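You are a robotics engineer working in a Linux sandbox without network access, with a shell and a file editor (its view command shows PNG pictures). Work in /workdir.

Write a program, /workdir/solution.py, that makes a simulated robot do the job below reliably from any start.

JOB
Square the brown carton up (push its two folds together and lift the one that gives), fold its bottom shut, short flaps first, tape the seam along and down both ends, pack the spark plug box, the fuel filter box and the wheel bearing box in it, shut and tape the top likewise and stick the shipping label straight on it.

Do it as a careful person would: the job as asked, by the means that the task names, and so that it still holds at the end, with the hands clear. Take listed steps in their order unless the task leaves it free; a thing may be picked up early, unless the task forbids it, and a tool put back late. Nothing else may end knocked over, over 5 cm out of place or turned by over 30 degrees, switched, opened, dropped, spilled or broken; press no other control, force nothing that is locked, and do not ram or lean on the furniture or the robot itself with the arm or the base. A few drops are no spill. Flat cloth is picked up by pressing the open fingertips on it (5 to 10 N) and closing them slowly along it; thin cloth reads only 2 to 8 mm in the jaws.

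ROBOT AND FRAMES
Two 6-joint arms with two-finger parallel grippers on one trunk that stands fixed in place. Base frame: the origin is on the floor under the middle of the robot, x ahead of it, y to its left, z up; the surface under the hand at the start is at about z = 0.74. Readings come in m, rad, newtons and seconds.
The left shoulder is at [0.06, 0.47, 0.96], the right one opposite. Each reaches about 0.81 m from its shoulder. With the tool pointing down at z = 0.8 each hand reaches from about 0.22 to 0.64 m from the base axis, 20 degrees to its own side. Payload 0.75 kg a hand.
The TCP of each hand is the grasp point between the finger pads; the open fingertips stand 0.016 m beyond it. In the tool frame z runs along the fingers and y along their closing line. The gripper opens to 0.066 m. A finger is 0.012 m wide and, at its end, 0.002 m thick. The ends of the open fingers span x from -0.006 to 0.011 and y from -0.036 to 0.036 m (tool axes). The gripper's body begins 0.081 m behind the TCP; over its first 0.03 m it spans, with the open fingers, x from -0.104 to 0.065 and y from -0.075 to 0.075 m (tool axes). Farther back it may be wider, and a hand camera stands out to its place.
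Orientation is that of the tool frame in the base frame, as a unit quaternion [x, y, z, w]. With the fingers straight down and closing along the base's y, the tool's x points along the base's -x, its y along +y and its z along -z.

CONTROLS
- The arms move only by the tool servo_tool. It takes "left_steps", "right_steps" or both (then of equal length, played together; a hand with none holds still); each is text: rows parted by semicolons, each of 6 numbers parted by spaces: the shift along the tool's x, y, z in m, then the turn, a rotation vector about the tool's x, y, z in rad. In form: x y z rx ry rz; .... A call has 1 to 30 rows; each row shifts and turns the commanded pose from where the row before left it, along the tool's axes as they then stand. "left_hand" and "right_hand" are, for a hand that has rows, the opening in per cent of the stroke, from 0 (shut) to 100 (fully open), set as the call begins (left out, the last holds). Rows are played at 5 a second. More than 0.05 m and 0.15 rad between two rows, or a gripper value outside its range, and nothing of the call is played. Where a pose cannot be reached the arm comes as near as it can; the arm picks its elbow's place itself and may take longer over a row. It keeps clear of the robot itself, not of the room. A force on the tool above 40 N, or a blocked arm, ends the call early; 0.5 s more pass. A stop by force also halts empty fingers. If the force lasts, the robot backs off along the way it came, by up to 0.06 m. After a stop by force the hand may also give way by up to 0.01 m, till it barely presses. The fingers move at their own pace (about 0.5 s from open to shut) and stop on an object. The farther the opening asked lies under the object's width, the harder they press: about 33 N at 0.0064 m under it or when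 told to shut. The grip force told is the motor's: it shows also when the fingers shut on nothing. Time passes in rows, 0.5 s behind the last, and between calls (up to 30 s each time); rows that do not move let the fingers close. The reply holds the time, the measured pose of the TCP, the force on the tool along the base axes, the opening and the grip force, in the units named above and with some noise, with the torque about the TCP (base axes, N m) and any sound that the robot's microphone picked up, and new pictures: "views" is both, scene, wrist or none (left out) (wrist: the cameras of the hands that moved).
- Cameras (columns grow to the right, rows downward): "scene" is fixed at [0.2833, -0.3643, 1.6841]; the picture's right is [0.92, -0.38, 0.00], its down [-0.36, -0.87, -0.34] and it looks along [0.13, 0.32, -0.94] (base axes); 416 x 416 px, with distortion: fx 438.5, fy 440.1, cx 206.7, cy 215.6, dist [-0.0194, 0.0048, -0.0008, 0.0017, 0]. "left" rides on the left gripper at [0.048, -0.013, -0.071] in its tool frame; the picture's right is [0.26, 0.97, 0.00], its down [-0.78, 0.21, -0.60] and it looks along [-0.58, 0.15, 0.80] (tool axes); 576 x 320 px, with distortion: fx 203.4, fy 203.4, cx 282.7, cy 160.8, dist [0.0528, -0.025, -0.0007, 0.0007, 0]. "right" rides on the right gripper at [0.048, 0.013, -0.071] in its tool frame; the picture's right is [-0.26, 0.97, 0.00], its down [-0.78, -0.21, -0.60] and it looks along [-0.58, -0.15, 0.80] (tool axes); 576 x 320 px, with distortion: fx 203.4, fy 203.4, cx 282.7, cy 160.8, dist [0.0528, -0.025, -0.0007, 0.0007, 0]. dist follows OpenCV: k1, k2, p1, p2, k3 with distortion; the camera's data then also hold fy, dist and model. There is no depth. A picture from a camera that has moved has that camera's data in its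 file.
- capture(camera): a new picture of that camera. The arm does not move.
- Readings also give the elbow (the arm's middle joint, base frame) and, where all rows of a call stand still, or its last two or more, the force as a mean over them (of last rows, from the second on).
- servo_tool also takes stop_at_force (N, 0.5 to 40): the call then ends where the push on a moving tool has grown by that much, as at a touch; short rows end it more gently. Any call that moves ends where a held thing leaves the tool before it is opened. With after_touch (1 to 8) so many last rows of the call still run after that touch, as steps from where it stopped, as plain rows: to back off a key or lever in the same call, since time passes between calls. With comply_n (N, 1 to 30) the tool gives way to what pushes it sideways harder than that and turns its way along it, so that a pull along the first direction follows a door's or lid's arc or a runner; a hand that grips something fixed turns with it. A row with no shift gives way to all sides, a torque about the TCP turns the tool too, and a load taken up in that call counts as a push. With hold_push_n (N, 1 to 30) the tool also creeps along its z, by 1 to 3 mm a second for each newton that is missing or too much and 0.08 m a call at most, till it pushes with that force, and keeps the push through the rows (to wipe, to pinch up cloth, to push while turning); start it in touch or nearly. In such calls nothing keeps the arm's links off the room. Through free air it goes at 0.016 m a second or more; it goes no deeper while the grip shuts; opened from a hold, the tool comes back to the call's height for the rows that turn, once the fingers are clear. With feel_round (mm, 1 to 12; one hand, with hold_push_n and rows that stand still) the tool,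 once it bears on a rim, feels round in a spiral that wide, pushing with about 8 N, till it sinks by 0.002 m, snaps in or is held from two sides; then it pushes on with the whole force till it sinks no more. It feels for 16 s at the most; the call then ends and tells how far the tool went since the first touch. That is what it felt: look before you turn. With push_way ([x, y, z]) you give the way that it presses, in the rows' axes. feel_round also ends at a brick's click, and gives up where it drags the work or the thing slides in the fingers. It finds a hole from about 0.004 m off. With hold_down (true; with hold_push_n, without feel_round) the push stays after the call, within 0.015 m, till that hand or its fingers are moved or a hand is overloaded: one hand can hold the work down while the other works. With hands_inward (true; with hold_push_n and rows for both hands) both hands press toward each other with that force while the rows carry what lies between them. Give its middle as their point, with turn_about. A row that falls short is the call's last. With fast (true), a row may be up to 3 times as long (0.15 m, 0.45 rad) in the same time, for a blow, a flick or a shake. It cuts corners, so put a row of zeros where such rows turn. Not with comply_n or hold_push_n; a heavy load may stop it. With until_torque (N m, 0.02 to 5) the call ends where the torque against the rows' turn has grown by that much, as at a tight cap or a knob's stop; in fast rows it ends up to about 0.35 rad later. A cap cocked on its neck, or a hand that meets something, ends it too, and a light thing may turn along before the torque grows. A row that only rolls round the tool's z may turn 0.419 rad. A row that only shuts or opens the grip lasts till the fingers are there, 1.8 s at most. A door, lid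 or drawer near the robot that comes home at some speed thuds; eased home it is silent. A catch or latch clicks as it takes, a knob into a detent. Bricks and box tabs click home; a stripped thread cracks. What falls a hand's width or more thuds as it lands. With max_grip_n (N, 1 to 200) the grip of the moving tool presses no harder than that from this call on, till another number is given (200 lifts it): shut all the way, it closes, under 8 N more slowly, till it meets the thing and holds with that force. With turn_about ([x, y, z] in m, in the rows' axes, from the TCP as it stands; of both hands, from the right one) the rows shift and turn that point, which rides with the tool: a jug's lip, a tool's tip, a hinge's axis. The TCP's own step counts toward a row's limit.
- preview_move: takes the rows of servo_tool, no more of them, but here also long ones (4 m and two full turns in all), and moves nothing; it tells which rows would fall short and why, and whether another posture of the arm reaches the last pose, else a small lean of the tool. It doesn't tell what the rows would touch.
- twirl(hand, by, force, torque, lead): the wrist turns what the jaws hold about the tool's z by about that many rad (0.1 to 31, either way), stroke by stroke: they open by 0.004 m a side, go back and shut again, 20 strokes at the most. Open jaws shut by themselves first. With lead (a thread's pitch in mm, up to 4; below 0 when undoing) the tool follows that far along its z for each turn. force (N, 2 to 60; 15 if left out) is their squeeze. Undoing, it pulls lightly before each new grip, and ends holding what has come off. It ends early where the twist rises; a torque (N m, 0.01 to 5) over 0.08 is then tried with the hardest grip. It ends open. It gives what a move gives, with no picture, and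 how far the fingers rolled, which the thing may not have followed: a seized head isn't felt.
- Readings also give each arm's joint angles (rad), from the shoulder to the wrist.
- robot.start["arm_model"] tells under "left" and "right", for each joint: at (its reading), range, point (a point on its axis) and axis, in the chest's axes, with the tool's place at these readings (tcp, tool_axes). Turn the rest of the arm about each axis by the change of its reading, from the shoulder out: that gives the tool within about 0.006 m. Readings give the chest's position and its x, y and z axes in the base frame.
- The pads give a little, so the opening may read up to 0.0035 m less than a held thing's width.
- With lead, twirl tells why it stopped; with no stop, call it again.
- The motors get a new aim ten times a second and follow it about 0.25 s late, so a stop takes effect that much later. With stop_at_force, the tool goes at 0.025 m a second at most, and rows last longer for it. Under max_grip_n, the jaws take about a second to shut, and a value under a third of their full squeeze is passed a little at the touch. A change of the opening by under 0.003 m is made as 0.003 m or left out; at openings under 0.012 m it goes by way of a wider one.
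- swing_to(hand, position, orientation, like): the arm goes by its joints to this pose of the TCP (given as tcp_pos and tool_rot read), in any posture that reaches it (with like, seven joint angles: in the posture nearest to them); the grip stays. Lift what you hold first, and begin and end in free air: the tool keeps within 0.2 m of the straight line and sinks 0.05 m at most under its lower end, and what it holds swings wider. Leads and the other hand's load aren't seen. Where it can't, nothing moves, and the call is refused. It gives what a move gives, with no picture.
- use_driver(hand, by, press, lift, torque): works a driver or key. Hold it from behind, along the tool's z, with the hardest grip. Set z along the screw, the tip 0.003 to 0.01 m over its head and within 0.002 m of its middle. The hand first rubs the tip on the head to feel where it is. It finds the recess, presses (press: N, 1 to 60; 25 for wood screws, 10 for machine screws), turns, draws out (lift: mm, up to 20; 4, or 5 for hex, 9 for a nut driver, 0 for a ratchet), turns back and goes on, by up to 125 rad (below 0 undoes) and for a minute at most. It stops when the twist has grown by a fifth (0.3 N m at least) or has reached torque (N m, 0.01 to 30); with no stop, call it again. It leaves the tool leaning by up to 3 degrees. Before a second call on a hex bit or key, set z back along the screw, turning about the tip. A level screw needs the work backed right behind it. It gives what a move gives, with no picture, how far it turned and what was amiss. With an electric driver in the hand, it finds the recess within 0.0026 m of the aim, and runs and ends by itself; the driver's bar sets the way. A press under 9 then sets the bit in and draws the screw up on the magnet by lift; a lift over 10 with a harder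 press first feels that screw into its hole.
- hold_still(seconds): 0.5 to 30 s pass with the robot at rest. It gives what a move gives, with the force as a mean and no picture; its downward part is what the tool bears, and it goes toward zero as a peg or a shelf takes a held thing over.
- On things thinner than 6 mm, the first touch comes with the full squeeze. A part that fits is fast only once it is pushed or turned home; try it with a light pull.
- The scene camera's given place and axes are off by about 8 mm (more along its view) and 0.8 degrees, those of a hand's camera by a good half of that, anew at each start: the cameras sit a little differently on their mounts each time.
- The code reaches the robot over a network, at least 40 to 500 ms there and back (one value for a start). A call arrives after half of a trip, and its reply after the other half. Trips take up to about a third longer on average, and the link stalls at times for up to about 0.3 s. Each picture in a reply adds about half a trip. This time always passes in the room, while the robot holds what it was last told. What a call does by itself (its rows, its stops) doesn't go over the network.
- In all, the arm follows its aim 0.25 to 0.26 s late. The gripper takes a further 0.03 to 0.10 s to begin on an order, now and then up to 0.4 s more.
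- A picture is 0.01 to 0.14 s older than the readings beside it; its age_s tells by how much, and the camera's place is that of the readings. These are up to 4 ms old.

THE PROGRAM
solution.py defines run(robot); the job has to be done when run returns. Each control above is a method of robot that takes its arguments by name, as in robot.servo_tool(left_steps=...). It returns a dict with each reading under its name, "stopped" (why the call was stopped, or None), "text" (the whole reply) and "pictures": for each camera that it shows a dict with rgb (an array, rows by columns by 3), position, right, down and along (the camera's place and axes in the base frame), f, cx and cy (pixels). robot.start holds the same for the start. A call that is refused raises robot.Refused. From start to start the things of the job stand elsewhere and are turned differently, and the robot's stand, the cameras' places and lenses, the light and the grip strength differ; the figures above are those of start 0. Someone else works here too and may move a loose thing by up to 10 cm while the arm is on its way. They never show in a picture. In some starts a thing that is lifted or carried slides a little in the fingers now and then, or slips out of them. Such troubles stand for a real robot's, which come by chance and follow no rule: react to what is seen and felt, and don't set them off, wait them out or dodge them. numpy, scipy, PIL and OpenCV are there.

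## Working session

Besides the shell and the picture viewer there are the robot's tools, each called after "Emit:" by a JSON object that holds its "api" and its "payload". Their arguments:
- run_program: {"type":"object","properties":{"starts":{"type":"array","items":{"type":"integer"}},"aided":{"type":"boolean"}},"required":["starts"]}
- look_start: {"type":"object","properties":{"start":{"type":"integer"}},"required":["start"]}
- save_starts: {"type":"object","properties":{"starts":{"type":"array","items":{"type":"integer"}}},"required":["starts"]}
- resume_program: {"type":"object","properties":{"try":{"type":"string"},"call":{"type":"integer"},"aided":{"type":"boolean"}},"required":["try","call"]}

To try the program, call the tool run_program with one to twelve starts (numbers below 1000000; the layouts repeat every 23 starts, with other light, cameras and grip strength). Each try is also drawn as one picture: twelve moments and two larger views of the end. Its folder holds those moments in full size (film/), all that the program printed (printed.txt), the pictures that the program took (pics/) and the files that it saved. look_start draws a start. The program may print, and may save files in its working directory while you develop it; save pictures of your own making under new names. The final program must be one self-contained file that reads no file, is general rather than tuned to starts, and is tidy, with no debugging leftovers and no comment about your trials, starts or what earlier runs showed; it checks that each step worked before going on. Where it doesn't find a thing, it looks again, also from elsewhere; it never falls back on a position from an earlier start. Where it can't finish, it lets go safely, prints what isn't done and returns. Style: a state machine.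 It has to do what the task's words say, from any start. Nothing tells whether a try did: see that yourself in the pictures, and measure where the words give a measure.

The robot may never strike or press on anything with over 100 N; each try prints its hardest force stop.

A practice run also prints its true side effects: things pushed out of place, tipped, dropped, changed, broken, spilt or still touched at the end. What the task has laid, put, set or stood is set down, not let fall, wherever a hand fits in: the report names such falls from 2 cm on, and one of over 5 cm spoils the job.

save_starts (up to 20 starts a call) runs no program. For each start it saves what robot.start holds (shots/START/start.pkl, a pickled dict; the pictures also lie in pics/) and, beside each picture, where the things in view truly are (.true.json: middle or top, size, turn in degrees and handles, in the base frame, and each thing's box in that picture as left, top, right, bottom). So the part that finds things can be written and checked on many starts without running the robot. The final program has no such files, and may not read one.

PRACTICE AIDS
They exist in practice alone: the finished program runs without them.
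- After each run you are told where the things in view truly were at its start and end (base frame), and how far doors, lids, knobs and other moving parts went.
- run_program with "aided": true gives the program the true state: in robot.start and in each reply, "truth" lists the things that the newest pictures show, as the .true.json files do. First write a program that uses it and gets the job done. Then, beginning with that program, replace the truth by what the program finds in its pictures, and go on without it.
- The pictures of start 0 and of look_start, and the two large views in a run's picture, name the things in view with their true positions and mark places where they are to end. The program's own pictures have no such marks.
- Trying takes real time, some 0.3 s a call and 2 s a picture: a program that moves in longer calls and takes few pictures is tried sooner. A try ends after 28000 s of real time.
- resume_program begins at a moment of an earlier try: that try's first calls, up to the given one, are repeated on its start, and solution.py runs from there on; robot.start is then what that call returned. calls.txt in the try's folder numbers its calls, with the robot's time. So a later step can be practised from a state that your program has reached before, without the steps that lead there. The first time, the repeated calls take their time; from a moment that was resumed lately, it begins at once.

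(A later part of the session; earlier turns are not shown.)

View /workdir/v/a.png

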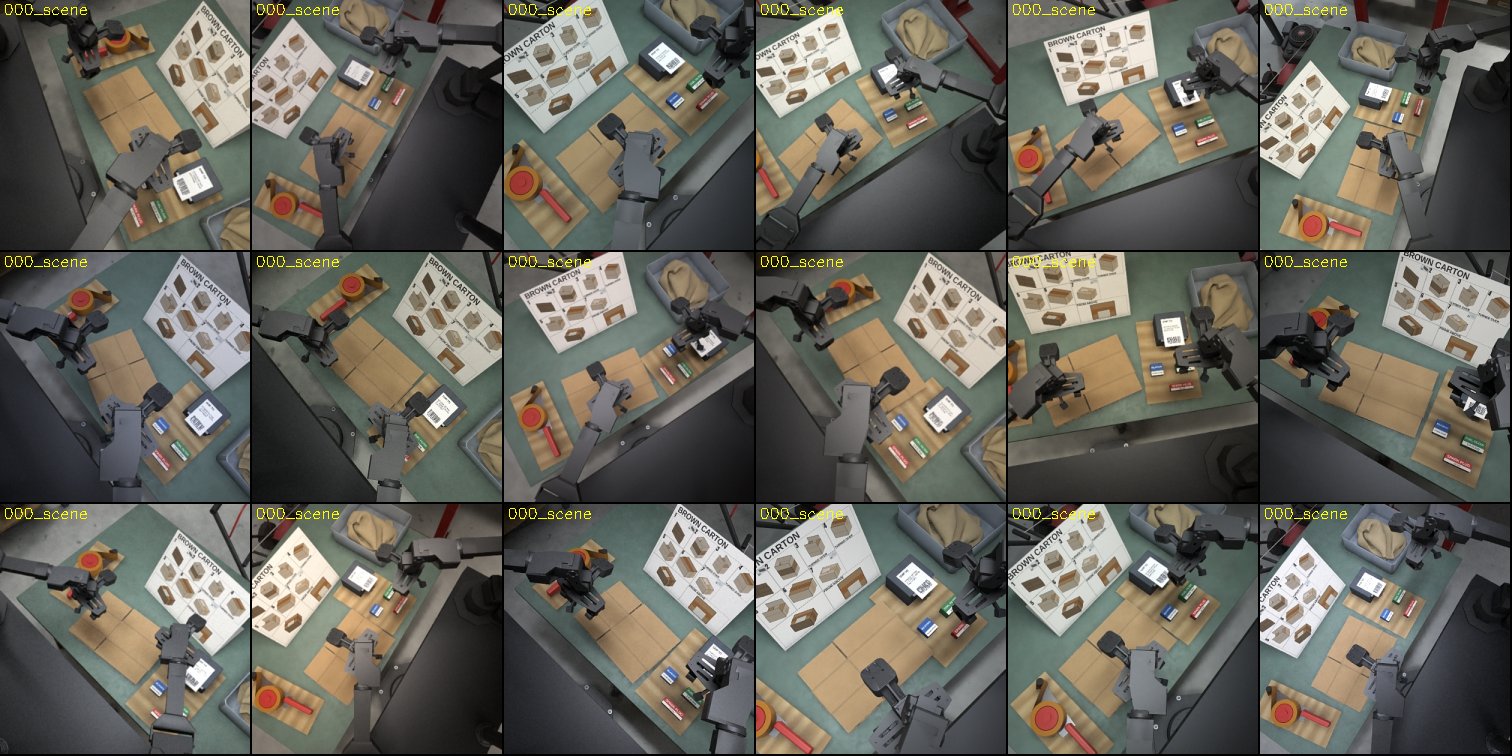

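```bash
cd /workdir; cat dev/build.sh; wc -l src/*; cat src/p1_core.py src/p2_survey.py
```

```text
#!/bin/bash
cat /workdir/src/p*.py > /workdir/solution.py; cd /workdir; python3 -c "import ast;ast.parse(open('solution.py').read())" && wc solution.py
   530 src/p1_core.py
   227 src/p2_survey.py
   197 src/p3_sight.py
    94 src/p4_things.py
   219 src/p5_cell.py
   158 src/p6_grips.py
   335 src/p7_carton.py
   432 src/p8_job.py
   100 src/p9_machine.py
  2292 total
import itertools
import math
from collections import Counter
from contextlib import suppress
from functools import cached_property, lru_cache

import cv2
import numpy as np
from scipy.interpolate import make_interp_spline
from scipy.spatial.distance import cdist
from scipy.spatial.transform import Rotation

DEG = math.pi / 180
X, Y, Z = np.eye(3)
DOWN = np.diag([-1.0, 1.0, -1.0])
TABLE = 0.74
BOARD_TOP = TABLE + 0.006
TIP = 0.016                      # fingertips beyond the TCP
STROKE = 0.066
UNCLEAR, MAT, TAN, RED, GREEN, BLUE, ORANGE, WHITE = range(8)      # colours; MAT is that of the table


class Trouble(Exception):
    """A step did not work out."""


class Lost(Trouble):
    """What the fingers held has left them."""


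class Stuck(Trouble):
    """An arm could not take a pose, and the rows after it were not played."""


class Refusal(Trouble):
    """The robot did not take a call, and nothing has moved."""


# ---------------------------------------------------------------- geometry

def vec(*a):
    return np.array(a, float)


def unit(v):
    v = np.asarray(v, float)
    return v / np.linalg.norm(v)


def wrap(a, period=2 * math.pi):
    return (a + period / 2) % period - period / 2


def turn(v):
    """Rotation matrix of a rotation vector."""
    return cv2.Rodrigues(np.asarray(v, float).copy())[0]


def rotvec(R):
    return Rotation.from_matrix(R).as_rotvec()


def rx(a):
    c, s = math.cos(a), math.sin(a)
    return np.array([[1, 0, 0], [0, c, -s], [0, s, c]])


def ry(a):
    c, s = math.cos(a), math.sin(a)
    return np.array([[c, 0, s], [0, 1, 0], [-s, 0, c]])


def rz(a):
    c, s = math.cos(a), math.sin(a)
    return np.array([[c, -s, 0], [s, c, 0], [0, 0, 1]])


def aim(z, x):
    """Rotation whose z is given and whose x lies as near to the given one as it can."""
    z = unit(z)
    x = unit(x - z * (z @ x))
    return np.column_stack([x, np.cross(z, x), z])


class Pose:
    def __init__(self, p=(0, 0, 0), R=None):
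        self.p = np.array(p, float)
        self.R = np.eye(3) if R is None else np.array(R, float)

    def __matmul__(self, other):
        if isinstance(other, Pose):
            return Pose(self.p + self.R @ other.p, self.R @ other.R)
        return np.asarray(other, float) @ self.R.T + self.p

    def inv(self):
        return Pose(-self.R.T @ self.p, self.R.T)

    def shifted(self, d):
        return Pose(self.p + d, self.R)

    def back(self, d):
        return self.shifted(-d * self.R[:, 2])

    def toward(self, other, t):
        return Pose(self.p + t * (other.p - self.p), self.R @ turn(t * rotvec(self.R.T @ other.R)))

    def gap(self, other):
        return np.linalg.norm(other.p - self.p), np.linalg.norm(rotvec(self.R.T @ other.R))

    @property
    def yaw(self):
        return math.atan2(self.R[1, 0], self.R[0, 0])


def nudge(v):
    return Pose(v[:3], turn(v[3:6]))


def flat(x, y, yaw, z=0.0):
    return Pose((x, y, z), rz(yaw))


def tip_at(p, R):
    """Pose of the TCP that puts the middle of the fingertips at p."""
    return Pose(p, R).back(TIP)


def lattice(low, high, step=0.02):
    axes = [np.linspace(a, b, math.ceil((b - a) / step) + 1) for a, b in zip(low, high)]
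    return np.stack(np.meshgrid(*axes, indexing="ij"), -1).reshape(-1, 3)


def finger_points(width):
    """Points on the edges of both fingers, in the tool frame."""
    return np.array([(x, side * (width / 2 + y), TIP - 0.071 * t)
                     for t in np.linspace(0, 1, 8) for side in (1, -1)
                     for x in (-0.002 - 0.022 * t, 0.010 + 0.02 * t) for y in (0, 0.002 + 0.025 * t)])


HAND_BODY = np.vstack([lattice((-0.03, -0.075, -0.105), (0.03, 0.075, -0.075)),
                       lattice((0.04, -0.027, -0.09), (0.064, 0.027, -0.066)),
                       lattice((-0.11, -0.022, -0.14), (-0.06, 0.022, -0.09)),
                       lattice((-0.033, -0.033, -0.23), (0.033, 0.033, -0.105), 0.033)])


# ---------------------------------------------------------------- arms

class Arm:
    """Kinematics of one arm, with the errors that the survey finds in its readings."""

    LIMITS = np.array([[-3.054, 3.054], [-1.815, 1.2217], [0.45, 3.106],
                       [-3.054, 3.054], [-1.83, 2.199], [-3.054, 3.054]])
    UPPER, FORE, HAND = vec(0.0596, 0, 0.3), 0.3, 0.1998
    SOFTNESS = vec(0.38, 0.205, 0.17, 0.68, 0.3, 3.5) * DEG        # per N m
    push = np.zeros(3)                                             # force that is to be exerted ...
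    probe = TIP * Z                                                # ... by this point of the tool frame
    load = (0.0, np.zeros(3))                                      # mass and centre of what the hand carries

    def __init__(self, name):
        self.name = name
        self.side = 1 if name == "left" else -1
        self.shoulder = vec(0.06, 0.47 * self.side, 0.96)
        self.errors = np.zeros(18)        # joint zeros, place of the base, seat of the camera
        self.q = self.goal = self.sent = None
        self.width = STROKE
        self.drift = np.zeros(6)          # what the model of sag and friction misses
        self.slack = np.zeros(6)          # side of its friction that each joint rests on
        self.seat = None                  # pose of the hand's camera in the tool frame
        self.held = None                  # the thing in the fingers

    def chain(self, q):
        """Nominal tool pose, and a point and the direction of each joint's axis."""
        s = -self.side
        R0 = rz(s * q[0])
        R1 = R0 @ ry(q[1])
        R2 = R1 @ ry(q[2])
        R3 = R2 @ rz(s * q[3])
        R4 = R3 @ ry(q[4])
        elbow = self.shoulder + R1 @ self.UPPER
        wrist = elbow + R2[:, 2] * self.FORE
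        tool = Pose(wrist + R4[:, 2] * self.HAND, R4 @ rz(s * q[5]))
        points = np.array([self.shoulder, self.shoulder, elbow, wrist, wrist, wrist])
        axes = np.array([s * Z, R0[:, 1], R0[:, 1], s * R2[:, 2], R3[:, 1], s * R4[:, 2]])
        return tool, points, axes

    def base(self, errors):
        R = turn(errors[9:12])
        return Pose(self.shoulder + errors[6:9] - R @ self.shoulder, R)

    def fk(self, q, errors=None):
        errors = self.errors if errors is None else errors
        return self.base(errors) @ self.chain(q + errors[:6])[0]

    @property
    def wrist(self):
        """The way that the wrist is bent: 1 or -1."""
        return 1 if self.goal is None or self.goal[4] > 0 else -1

    def ik(self, pose, wrist=None):
        """Joint readings that put the tool at the pose, or None."""
        q = self.solve(self.base(self.errors).inv() @ pose, wrist or self.wrist)
        return None if q is None else q - self.errors[:6]

    def solve(self, pose, wrist):
        s = -self.side
        w = pose.p - pose.R[:, 2] * self.HAND - self.shoulder
        upper, crook = np.linalg.norm(self.UPPER), math.atan2(self.UPPER[0], self.UPPER[2])
        c = (w @ w - upper ** 2 - self.FORE ** 2) / (2 * upper * self.FORE)
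        if abs(c) > 1:
            return None
        bend, swing = math.acos(c), math.atan2(w[1], w[0])
        lean = (math.atan2(math.hypot(w[0], w[1]), w[2]) - crook
                - math.atan2(self.FORE * math.sin(bend), upper + self.FORE * c))
        M = (rz(swing) @ ry(lean + bend + crook)).T @ pose.R
        return vec(s * swing, lean, bend + crook, s * math.atan2(wrist * M[1, 2], wrist * M[0, 2]),
                   wrist * math.acos(min(1.0, max(-1.0, M[2, 2]))), s * math.atan2(wrist * M[2, 1], -wrist * M[2, 0]))

    def room(self, pose, wrist=None):
        """Angle left before the nearest joint stop or a straight wrist; below 0 if the pose is out of reach."""
        q = self.ik(pose, wrist)
        if q is None:
            return -1.0
        return min(abs(q[4]) - 0.12, *(q - self.LIMITS[:, 0]), *(self.LIMITS[:, 1] - q))

    def posture(self, pose, wrist):
        if self.room(pose, wrist) < 0:
            raise Trouble(f"the {self.name} arm cannot reach {pose.p.round(3)}")
        return self.ik(pose, wrist)

    def bulk(self, q, width=None):
        """Points on the hand and its load, then on the axis of the forearm, with the radius at each."""
        tool, joints, _ = self.chain(q + self.errors[:6])
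        hand = np.vstack([HAND_BODY, finger_points(self.width if width is None else width)]
                         + ([self.held.hold @ self.held.cloud] if self.held else []))
        points = self.base(self.errors) @ np.vstack([tool @ hand, np.linspace(joints[2], joints[3], 10)])
        return points, np.r_[np.zeros(len(hand)), 0.062, 0.058, 0.045, np.full(7, 0.035)]

    def give(self, q):
        """Sag and friction band of each joint, in rad."""
        tool, points, axes = self.chain(q)
        elbow, wrist = points[2], points[3]
        load = np.zeros(6)
        for mass, centre, borne in ((0.8, 0.3 * self.shoulder + 0.7 * elbow, 2),
                                    (0.73, 0.38 * elbow + 0.62 * wrist, 3),
                                    (0.72, wrist + tool.R @ vec(-0.01, 0, 0.069), 6)):
            moments = np.cross(centre - points[:borne], -9.81 * mass * Z)
            load[:borne] += (moments * axes[:borne]).sum(1)
        sag = vec(0, 0.205, 0.103, 0.8, 0.7, 0) * DEG * load
        for point, force in ((self.probe, self.push), (self.load[1], 9.81 * self.load[0] * Z)):
            moments = -(np.cross(tool @ point - points, force) * axes).sum(1)
            sag, load = sag + self.SOFTNESS * moments, load + moments
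        return sag, vec(0.18, 0.68 + 0.07 * abs(load[1]) + 0.05 * max(0, load[1] - 8), 0.5, 0.17, 0.3, 0.27) * DEG

    def command(self, q):
        """Nominal pose to ask for, so that the joints come to rest at q."""
        self.slack = np.clip(self.slack + (q - self.goal) / (0.25 * DEG), -1, 1)
        self.goal = q
        sag, band = self.give(q)
        return self.chain(q - sag + band * self.slack + self.drift)[0]

    @property
    def pose(self):
        return self.fk(self.q)

    @property
    def target(self):
        return self.fk(self.goal)

    @property
    def miss(self):
        return self.pose.gap(self.target)[0]


# ---------------------------------------------------------------- cameras

class View:
    """One picture with the pose of its camera."""

    def __init__(self, picture, arm=None, cast=(0, 0, 0)):
        self.rgb = np.asarray(picture["rgb"])
        self.cast = cast                  # of brightness, red against green and green against blue, as logarithms
        self.focal = vec(picture["f"], picture.get("fy", picture["f"]))
        self.centre = vec(picture["cx"], picture["cy"])
        self.dist = np.asarray(picture.get("dist", np.zeros(5)), float)
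        u, _, v = np.linalg.svd(np.column_stack([picture[k] for k in ("right", "down", "along")]))
        self.told = self.pose = Pose(picture["position"], u @ v)
        self.arm = arm
        if arm is not None:
            self.q, self.width = arm.q.copy(), arm.width
            self.seat = arm.seat = arm.chain(self.q)[0].inv() @ self.told

    def placed(self, errors):
        if self.arm is None:
            return self.told @ nudge(errors)
        return self.arm.fk(self.q, errors) @ self.seat @ nudge(errors[12:])

    def project(self, points):
        """Pixels of the points; those behind or far beside the camera land outside the picture."""
        local = (np.asarray(points, float).reshape(-1, 3) - self.pose.p) @ self.pose.R
        x, y = (local[:, :2] / np.maximum(local[:, 2:], 1e-4)).T
        r2 = np.minimum(x * x + y * y, 3.0)
        k1, k2, p1, p2, k3 = self.dist
        gain = 1 + r2 * (k1 + r2 * (k2 + r2 * k3))
        uv = np.column_stack([x * gain + 2 * p1 * x * y + p2 * (r2 + 2 * x * x),
                              y * gain + 2 * p2 * x * y + p1 * (r2 + 2 * y * y)])
        uv[local[:, 2] < 0.005] = -1e4
        return np.clip(uv * self.focal + self.centre, -1e4, 1e4)

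    def sights(self, uv):
        """Unit rays through the pixels, in the camera's frame."""
        K = np.array([[self.focal[0], 0, self.centre[0]], [0, self.focal[1], self.centre[1]], [0, 0, 1]])
        n = cv2.undistortPoints(np.asarray(uv, float).reshape(-1, 1, 2), K, self.dist).reshape(-1, 2)
        rays = np.column_stack([n, np.ones(len(n))])
        return rays / np.linalg.norm(rays, axis=1, keepdims=True)

    def shows(self, uv, margin=3):
        return ((uv > margin) & (uv < vec(*self.rgb.shape[1::-1]) - margin)).all(-1)

    @cached_property
    def smooth(self):
        return cv2.GaussianBlur(self.rgb.astype(np.float32), (0, 0), 1.0) + 4

    @property
    def tints(self):
        """Logarithms of the brightness and of the ratios of red to green and of green to blue."""
        r, g, b = np.moveaxis(np.log(self.smooth), 2, 0)
        return np.stack([g, r - g, g - b], -1) - np.float32(self.cast)

    @cached_property
    def colours(self):
        light, rg, gb = np.moveaxis(self.tints, 2, 0)
        tests = {RED: (rg > 0.45) & (rg > gb + 0.25), ORANGE: (rg > 0.15) & (gb > 0.75),
                 GREEN: (rg < -0.33) & (gb > 0.15), BLUE: (rg < -0.15) & (gb < -0.25),
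                 TAN: (rg > 0.03) & (gb > 0.15), MAT: (rg < -0.075) & (abs(gb - 0.09) < 0.17) & (light > 3.8),
                 WHITE: (abs(rg) < 0.09) & (abs(gb) < 0.14) & (light > 4.85)}
        return (np.select(list(tests.values()), list(tests)) * (light > 3.4)).astype(np.uint8)

    @cached_property
    def slopes(self):
        """Slopes of the three colour channels, along the rows and down the columns."""
        return [cv2.Sobel(np.log(self.smooth + 30), cv2.CV_32F, i, 1 - i) / 8 for i in (1, 0)]


def pick(image, uv, how=cv2.INTER_LINEAR):
    """What the image holds at the pixels, which come as rows of pixels."""
    uv = uv.astype(np.float32)
    return cv2.remap(image, uv[..., 0], uv[..., 1], how)


# ---------------------------------------------------------------- motion

class Body:
    """Moves the arms along paths of true tool poses and takes pictures."""

    ROW = 0.2

    def __init__(self, robot):
        self.robot = robot
        self.left, self.right = Arm("left"), Arm("right")
        self.arms = {"left": self.left, "right": self.right}
        self.scene_errors = np.zeros(6)
        self.casts = {camera: np.zeros(3) for camera in ("scene", "left", "right")}
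        self.heard = []
        self.read(robot.start)
        self.reset(self.left, self.right)

    def read(self, reply):
        for line in reply.get("text", "").splitlines():
            if line.startswith("heard:"):
                self.heard += [sound.strip() for sound in line[6:].split(",")]
< truncated lines 384-465 >
...alues()):
            gaps = [last[arm].gap(goal) for arm, goal in zip(paths, goals)]
            count = max(1, *(math.ceil(max(d / speed, a / spin) / self.ROW - 1e-6) for d, a in gaps))
            for arm, goal in zip(paths, goals):
                for i in range(1, count + 1):
                    pose = last[arm].toward(goal, i / count)
                    q = arm.ik(pose)
                    if arm.room(pose) < 0 or abs(q - (joints[arm] or [arm.goal])[-1]).max() > 1.0:
                        raise Trouble(f"the {arm.name} arm cannot follow a path near {pose.p.round(3)}")
                    joints[arm].append(q)
                last[arm] = goal
            arrivals.append(arrivals[-1] + count)
        push = {arm: force if np.ndim(force) == 1 else make_interp_spline(arrivals, [arm.push, *force], 1)(
            np.arange(arrivals[-1]) + 1) for arm, force in (push or {}).items()}
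        self.play(joints, push, **options)

    def follow(self, arms, grip, stations, **options):
        """Moves through the poses, and exerts the forces, that grip gives for an arm's side and each station."""
        plans = {arm: [grip(arm.side, *station) for station in stations] for arm in arms}
        self.move({arm: [pose for pose, _ in plan] for arm, plan in plans.items()},
                  push={arm: [force for _, force in plan] for arm, plan in plans.items()}, **options)

    @staticmethod
    def expect(arms, within, trouble):
        """Checks that the hands have got to where they were sent."""
        if any(arm.miss > within for arm in arms):
            raise Trouble(trouble)

    def pause(self, seconds):
        self.call("hold_still", seconds=seconds)

    def sweep(self, routes, **options):
        """Goes straight through joint space; routes maps each moving arm to the postures it passes."""
        for arm in routes:
            arm.drift = np.zeros(6)
        self.play(self.paced(routes), **options)

    def paced(self, routes):
        """As many rows of joint readings for each arm, from where it is through the postures of its route."""
        timed = {}
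        for arm, route in routes.items():
            stops = [arm.goal, *np.reshape(route, (-1, 6))]
            fine = np.vstack([arm.goal] + [np.linspace(a, b, 13)[1:] for a, b in zip(stops, stops[1:])])
            poses = [arm.fk(q) for q in fine]
            gaps = np.column_stack([[a.gap(b) for a, b in zip(poses, poses[1:])], abs(np.diff(fine, axis=0)).max(1)])
            paces = (0.14, 0.5, 0.9) if arm.held else (0.22, 0.68, 1.2)
            timed[arm] = np.r_[0, np.cumsum((gaps / paces).max(1) + 1e-6)], fine
        count = math.ceil(max(times[-1] for times, _ in timed.values()) / self.ROW)
        return {arm: make_interp_spline(times, fine, 1)(np.linspace(0, times[-1], count + 1)[1:])
                for arm, (times, fine) in timed.items()}

    def settle(self, *arms, within=0.0015, tries=3):
        """Takes up what sag and friction have left, in free air."""
        self.expect(arms, 0.011, "a hand is held up by something")
        for _ in range(tries):
            off = [arm for arm in arms if arm.miss > within]
            if not off:
                return
            for arm in off:
                miss = arm.goal - arm.q
                far = abs(miss) > 0.12 * DEG
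                onward = far & (np.sign(miss) * arm.slack > 0.5)
                arm.drift += np.where(onward, 1.0, 0.6 * far) * miss
                arm.slack = np.where(far, np.sign(miss), arm.slack)
            self.play({arm: [arm.goal] for arm in off})

    def press(self, push, rows=4):
        """Changes the force that the fingertips exert where they are."""
        for arm, force in push.items():
            before, sag = arm.push, arm.give(arm.goal)[0]
            arm.push = force
            arm.slack = np.clip(arm.slack + (sag - arm.give(arm.goal)[0]) / (0.25 * DEG), -1, 1)
            arm.push = before
        self.play({arm: [arm.goal] * rows for arm in push}, push)

    def grip(self, arm, width, force=200):
        """Sets the opening and waits for the fingers."""
        self.play({arm: [arm.goal] * 3}, max_grip_n=force,
                  **{arm.name + "_hand": float(np.clip(100 * width / STROKE, 0, 100))})


# ---------------------------------------------------------------- survey

def balance(views):
    """Sets the colour cast of one camera by the green of the table."""
    tints = []
    for view in views:
        uv = view.project(lattice((0.3, -0.5, TABLE), (0.66, 0.5, TABLE), 0.01))
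        tints += [pick(view.tints, uv[None])[0][view.shows(uv)]]
    tints = np.vstack(tints)
    tints = tints[(tints[:, 0] > 4.1) & (tints[:, 1] < -0.02)]
    green = np.median(tints[tints[:, 1] < np.percentile(tints[:, 1], 70)], axis=0)
    views[0].cast += np.clip(green - (4.75, -0.16, 0.07), (-0.5, -0.1, -0.12), (0.5, 0.1, 0.12))


def ridge_points(image, least):
    """Sub-pixel places where the image rises most steeply, and the way it rises there."""
    gx, gy = (cv2.GaussianBlur(cv2.Sobel(image, cv2.CV_32F, i, 1 - i) / 8, (0, 0), 0.7) for i in (1, 0))
    slope = np.hypot(gx, gy)
    v, u = np.nonzero(slope > max(least, np.percentile(slope, 85)))
    uv, peak = np.column_stack([u, v]).astype(float), slope[v, u]
    way = np.column_stack([gx[v, u], gy[v, u]]) / peak[:, None]
    before, after = pick(slope, np.stack([uv - way, uv + way], 1)).T
    keep = (peak > before) & (peak >= after)
    uv += way * (0.5 * (before - after) / np.minimum(before - 2 * peak + after, -1e-9))[:, None]
    return uv[keep], way[keep]


def tan_edges(view):
    """Rays to the border between card or wood and the table, and its inward normals."""
    r, g, _ = np.moveaxis(view.smooth, 2, 0)
    uv, way = ridge_points((r - g) / cv2.GaussianBlur(r + g, (0, 0), 3), 0.015)
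    beside = uv[:, None] + way[:, None] * vec(3, 4, -3, -4)[:, None]
    keep = (pick(view.colours, beside, cv2.INTER_NEAREST) == (TAN, TAN, MAT, MAT)).all(1)
    if not keep.any():
        return np.zeros((0, 3)), np.zeros((0, 2))
    return view.sights(uv[keep][::3]), way[keep][::3]


class Slab:
    """A flat tan thing on the table: the flat carton or a board.

    Each stretch of its outline is given as: outward normal, from and to along the side, and the
    distance out and height of its upper and of its lower edge.
    """

    def __init__(self, size, stretches, near, reach, yaws):
        self.size, self.near, self.reach, self.yaws = size, near, reach, yaws
        self.normals = np.array([s[0] for s in stretches])
        self.figures = np.array([s[1:] for s in stretches])
        self.place = None

    def sides(self, place, eye):
        """Both ends and the outward normal of each stretch, as seen from the eye."""
        frame = flat(*place, TABLE)
        eye = frame.inv() @ eye
        first, last, out1, z1, out2, z2 = self.figures.T
        out = self.normals @ eye
        upper = (out1 - out) / (eye[2] - z1) > (out2 - out) / (eye[2] - z2)
        middle = self.normals * np.where(upper, out1, out2)[:, None] + np.where(upper, z1, z2)[:, None] * Z
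        along = abs(self.normals[:, [1, 0, 2]])
        return (frame @ (middle + along * first[:, None]), frame @ (middle + along * last[:, None]),
                self.normals @ frame.R.T)


def board(size, near):
    a, b = size[0] / 2, size[1] / 2
    stretches = [(n, -along, along, out, 0.006, out, 0.0005) for n, out, along in
                 ((X, a, b), (-X, a, b), (Y, b, a), (-Y, b, a))]
    return Slab(size, stretches, near, 0.16, (-90, 90))


def flat_carton():
    stretches = [(Y, -0.045, 0.045, 0.185, 0.006, 0.185, 0.0005), (-Y, -0.045, 0.045, 0.185, 0.012, 0.185, 0.005)]
    for n in (X, -X):
        flap = sorted(n[0] * vec(0.055, 0.12))
        stretches += [(n, 0.04, 0.18, 0.1225, 0.009, 0.1258, 0.002), (n, -0.03, 0.03, 0.1258, 0.012, 0.1258, 0.0005),
                      (n, -0.18, -0.04, 0.1258, 0.012, 0.1225, 0.003),
                      (Y, *flap, 0.182, 0.006, 0.182, 0.0005), (-Y, *flap, 0.182, 0.012, 0.182, 0.005)]
    return Slab((0.252, 0.366), stretches, (0.45, 0.02), 0.16, (-45, 46))


class Plan:
    """A level grid of points over the table."""

    def __init__(self, low, high, step):
        self.step = step
        self.xs, self.ys = (np.arange(a, b, step) for a, b in zip(low, high))
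        self.x, self.y = np.meshgrid(self.xs, self.ys, indexing="ij")

    def warp(self, view, image, z):
        points = np.stack([self.x, self.y, np.full_like(self.x, z)], -1)
        return pick(image.astype(np.float32), view.project(points).reshape(*self.x.shape, 2))

    def box_kernel(self, size, yaw, rim):
        """Masks of a turned rectangle and of a rim round it."""
        n = int((math.hypot(*size) / 2 + rim) / self.step) + 1
        x, y = np.meshgrid(*[np.arange(-n, n + 1) * self.step] * 2, indexing="ij")
        c, s = math.cos(yaw), math.sin(yaw)
        out = np.maximum(abs(c * x + s * y) - size[0] / 2, abs(c * y - s * x) - size[1] / 2)
        return (out <= 0).astype(np.float32), ((out > 0) & (out < rim)).astype(np.float32), out

    def best(self, score, allowed):
        i = np.unravel_index(np.argmax(np.where(allowed, score, -np.inf)), score.shape)
        return score[i], self.x[i], self.y[i]


def correlate(image, kernel):
    return cv2.filter2D(image, -1, kernel, borderType=cv2.BORDER_CONSTANT)


def guess_slabs(views, slabs):
    """Rough places of the slabs, from a plan of tan and table votes."""
    plan = Plan((0.1, -0.7), (0.9, 0.7), 0.005)
    tan = sum(plan.warp(v, v.colours == TAN, BOARD_TOP) for v in views)
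    table = sum(plan.warp(v, v.colours == MAT, BOARD_TOP) for v in views)
    bare, wood = table / (tan + table + 0.5), tan / (tan + table + 0.5)
    for slab in slabs:
        allowed = np.hypot(plan.x - slab.near[0], plan.y - slab.near[1]) < slab.reach
        found = []
        for yaw in np.arange(*slab.yaws, 3) * DEG:
            inside, rim, out = plan.box_kernel(slab.size, yaw, 0.02)
            border = inside * (out > -0.02)
            score = (correlate(bare, rim / rim.sum() - inside / inside.sum() - border / border.sum())
                     + correlate(wood, border / border.sum()))
            found.append((*plan.best(score, allowed), yaw))
        score, *slab.place = max(found)
        if score < 0.5:
            raise Trouble("the flat carton and the two boards were not all seen")
        local = flat(*slab.place).inv() @ np.stack([plan.x, plan.y, 0 * plan.x], -1)
        taken = (abs(local[..., :2]) < vec(*slab.size) / 2).all(-1)
        bare[taken], wood[taken] = 0.5, 0.0


def outlines(slabs, places, eye):
    return [np.vstack(part) for part in zip(*(s.sides(p, eye) for s, p in zip(slabs, places)))]


def side_planes(start, end, eye):
    normals = np.cross(start - eye, end - eye)
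    return normals / np.linalg.norm(normals, axis=1, keepdims=True)


def match_sides(pose, rays, inward, sides, gate):
    """For each edge ray the side that it belongs to, or -1."""
    start, end, outward = sides
    planes = side_planes(start, end, pose.p)
    planes *= -np.sign((planes * outward).sum(1))[:, None]
    rays = rays @ pose.R.T
    hits = pose.p + rays * ((BOARD_TOP - pose.p[2]) / np.minimum(rays[:, 2:], -1e-3))
    along = ((hits[:, None] - start) * (end - start)).sum(2) / ((end - start) ** 2).sum(1)
    facing = (planes @ pose.R)[:, :2]
    facing /= np.linalg.norm(facing, axis=1, keepdims=True)
    miss = abs(rays @ planes.T)
    miss[(abs(along - 0.5) > 0.5 + 0.3 * gate / np.linalg.norm(end - start, axis=1))
         | (inward @ facing.T < 0.9)] = np.inf
    return np.where(miss.min(1) < gate, miss.argmin(1), -1)


def calibrate(body, views, slabs):
    """Fits the errors of both arms and all cameras, and the slabs' places, to the edges in the views."""
    arm_spread = np.r_[0.02, 0.01, 0.012, 0.05, 0.04, 0.025, [0.005] * 3, 0.006, 0.01, 0.002, [0.005] * 3, [0.006] * 3]
    spread = np.r_[arm_spread, arm_spread, 0.005, 0.005, 0.012, [0.009] * 3, [1.0] * 3 * len(slabs)]
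    spans = {body.left: slice(0, 18), body.right: slice(18, 36), None: slice(36, 42)}
    prior = np.r_[np.zeros(42), np.ravel([s.place for s in slabs])]
    edges = [tan_edges(v) for v in views]

    def misses(x, view, rays, which):
        pose = view.placed(x[spans[view.arm]])
        start, end, _ = outlines(slabs, x[42:].reshape(-1, 3), view.told.p)
        return ((rays @ pose.R.T) * side_planes(start, end, pose.p)[which]).sum(1) * view.focal[0]

    x = prior.copy()
    for gate in (30, 24, 18, 13, 9, 6, 4, 3, 2.5, 2.5):
        H, g = np.diag(spread ** -2), (x - prior) / spread ** 2
        for view, (rays, inward) in zip(views, edges):
            view.pose = view.placed(x[spans[view.arm]])
            sides = outlines(slabs, x[42:].reshape(-1, 3), view.pose.p)
            which = match_sides(view.pose, rays, inward, sides, gate / view.focal[0])
            rays, which = rays[which >= 0], which[which >= 0]
            r = misses(x, view, rays, which)
            columns = np.r_[np.arange(42)[spans[view.arm]], 42:len(x)]
            J = np.column_stack([misses(x + 1e-5 * np.eye(len(x))[c], view, rays, which) - r for c in columns]) / 1e-5
            weight = 0.15 / (1 + (3 * r / gate) ** 2) / (gate / 2.5) ** 2
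            H[np.ix_(columns, columns)] += J.T @ (J * weight[:, None])
            g[columns] += J.T @ (weight * r)
        x -= np.linalg.solve(H, g)
    for arm in body.arms.values():
        arm.errors = x[spans[arm]].copy()
    body.scene_errors = x[36:42].copy()
    for view in views:
        view.pose = view.placed(x[spans[view.arm]])
    for slab, place in zip(slabs, x[42:].reshape(-1, 3)):
        slab.place = place


def make_slabs():
    return [flat_carton(), board((0.35, 0.16), (0.48, 0.35)), board((0.35, 0.22), (0.45, -0.32))]


REST = vec(-0.25, -0.55, 2.1, 0.0, 1.45, -0.25)
SURVEY = np.array([[-0.1, -0.62, 2.72, 0.88, 0.62, -2.67], [0.47, 0.66, 1.12, -0.36, 1.72, -2.66],
                   [0.8, 0.15, 1.86, -0.09, 1.02, -2.01], [1.45, -0.12, 2.28, -1.48, 1.39, -1.31],
                   [0.53, 0.13, 2.0, -0.58, 0.57, -0.91], [0.7, -0.14, 2.55, 1.94, 0.48, -0.6],
                   [0.56, 0.3, 1.58, 0.39, 1.71, -0.1], [0.95, -0.11, 2.12, 0.13, 0.63, 0.89],
                   [0.18, 0.18, 1.89, 1.17, 1.17, 1.93], [0.54, 0.56, 1.17, 0.04, 1.48, 2.02]])


def survey(body):
    """Looks at the table from many sides, calibrates, and returns the slabs and the views."""
    arms = (body.left, body.right)
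    for arm in arms:
        body.swing(arm, REST)
    views = [body.look("scene")]
    for q in SURVEY:
        body.sweep({arm: q for arm in arms})
        body.pause(0.5)
        views += [body.look(arm.name) for arm in arms]
    body.sweep({arm: REST for arm in arms})
    for arm in (None, *arms):
        balance([view for view in views if view.arm is arm])
    slabs = make_slabs()
    for _ in range(2):
        guess_slabs(views, slabs)
        calibrate(body, views, slabs)
    return slabs, views
```

```bash
cd /workdir; cat src/p9_machine.py
```

```text
# ---------------------------------------------------------------- the machine

class Machine(Job):
    """Runs the states, and decides where to go on when one of them fails."""

    # How often a state may be entered for the same piece of work.
    VISITS = {"place": 9, "find_carton": 8, "fetch_box": 8, "fetch_gun": 7, "fold_long": 7, "make_room": 7, "square": 6}
    USUAL_VISITS = 4
    # Where to go on with empty hands after a failure. All other states begin again by finding the carton.
    FALLBACKS = {"take_stock": "take_stock", "fetch_box": "fetch_box", "free_box": "fetch_box", "pack": "fetch_box",
                 "return_gun": "check_seam",
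                 "fetch_label": "fetch_label", "stick_label": "press_label", "press_label": "press_label", "finish": None}

    def __init__(self, robot):
        super().__init__(robot)
        self.state = "take_stock"
        self.visits = Counter()
        self.undone = ["shut and tape its bottom", *(f"pack the {name}" for name in SPARES),
                       "shut and tape its top", "stick the label straight on it"]

    def work(self):
        while self.state:
            self.step()
        squaring = ["square the carton up"] * (not isinstance(self.carton, Carton))
        print("Not done: " + "; ".join(squaring + self.undone) + "." if self.undone else "The job is done.")

    def step(self):
        piece = self.state, self.end, len(self.boxes)
        self.attempt = self.visits[piece]
        self.visits[piece] += 1
        if self.attempt >= self.VISITS.get(self.state, self.USUAL_VISITS):
            print(f"Giving up after {self.attempt} tries at {self.state}.")
            self.state = "finish"
        try:
            self.state = getattr(self, self.state)()
        except Trouble as trouble:
            print(f"In {self.state}: {trouble}.")
            self.state = self.recover(trouble)

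    def recover(self, trouble):
        """Frees the hands and returns the state to go on with."""
        state, (left, right) = self.state, self.both
        for arm in self.both:
            if arm.held and isinstance(trouble, Lost):
                self.gun_dropped |= arm.held is self.gun
                self.leave(arm, flat(*(arm.pose @ arm.held.hold).p[:2], arm.held.pose.yaw, arm.held.pose.p[2]))
        holds_down = (state == "fetch_gun" or left.held) and (self.carton.pose.inv() @ right.pose.p)[2] < LID + 0.025
        hands = [left] if holds_down else self.both
        with suppress(Trouble):
            if holds_down:
                self.press({right: -18 * Z})
            self.relax(hands)
        for arm in hands:
            with suppress(Trouble):
                self.back_off(arm)
        if state == "finish":
            return None
        if left.held or right.held:
            return "return_gun" if left.held else "pack" if self.boxes else "stick_label"
        if state == "fetch_gun" and holds_down:
            return state
        if state != "find_carton":
            self.failed = state
        return self.FALLBACKS.get(state, "find_carton")

    def relax(self, hands):
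        """Takes the force off the hands, and draws them away from what they pushed sideways."""
        ways = {arm: np.clip(-0.005 * arm.push, -0.02, 0.02) * (1, 1, 0) for arm in hands}
        for arm in hands:
            arm.drift = np.zeros(6)
        self.play({arm: [arm.q] * 4 for arm in hands}, {arm: 0 * Z for arm in hands})
        self.move({arm: arm.target.shifted(way) for arm, way in ways.items()}, speed=0.03)

    def back_off(self, arm):
        """Opens a hand if it is empty, and draws it back from whatever it touches."""
        if arm.held:
            self.move({arm: arm.target.shifted(0.09 * Z)}, speed=0.05)
            return
        self.grip(arm, min(STROKE, arm.width + 0.012))
        self.move({arm: [arm.target.back(0.025), arm.target.back(0.04).shifted(0.07 * Z)]}, speed=0.05)

    def finish(self):
        """Sets down whatever a hand still holds, and takes both hands away."""
        for arm in self.both:
            with suppress(Trouble):
                if arm.held:
                    drop = (arm.pose @ arm.held.hold @ arm.held.cloud)[:, 2].min() - TABLE
                    self.move({arm: arm.target.shifted(-drop * Z)}, speed=0.025, stop_at_force=20)
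            with suppress(Trouble):
                if arm.held or arm.push.any():
                    arm.held, arm.load = None, Arm.load
                    self.relax([arm])
                    self.back_off(arm)
        self.travel({arm: REST for arm in self.both})


def run(robot):
    Machine(robot).work()
```

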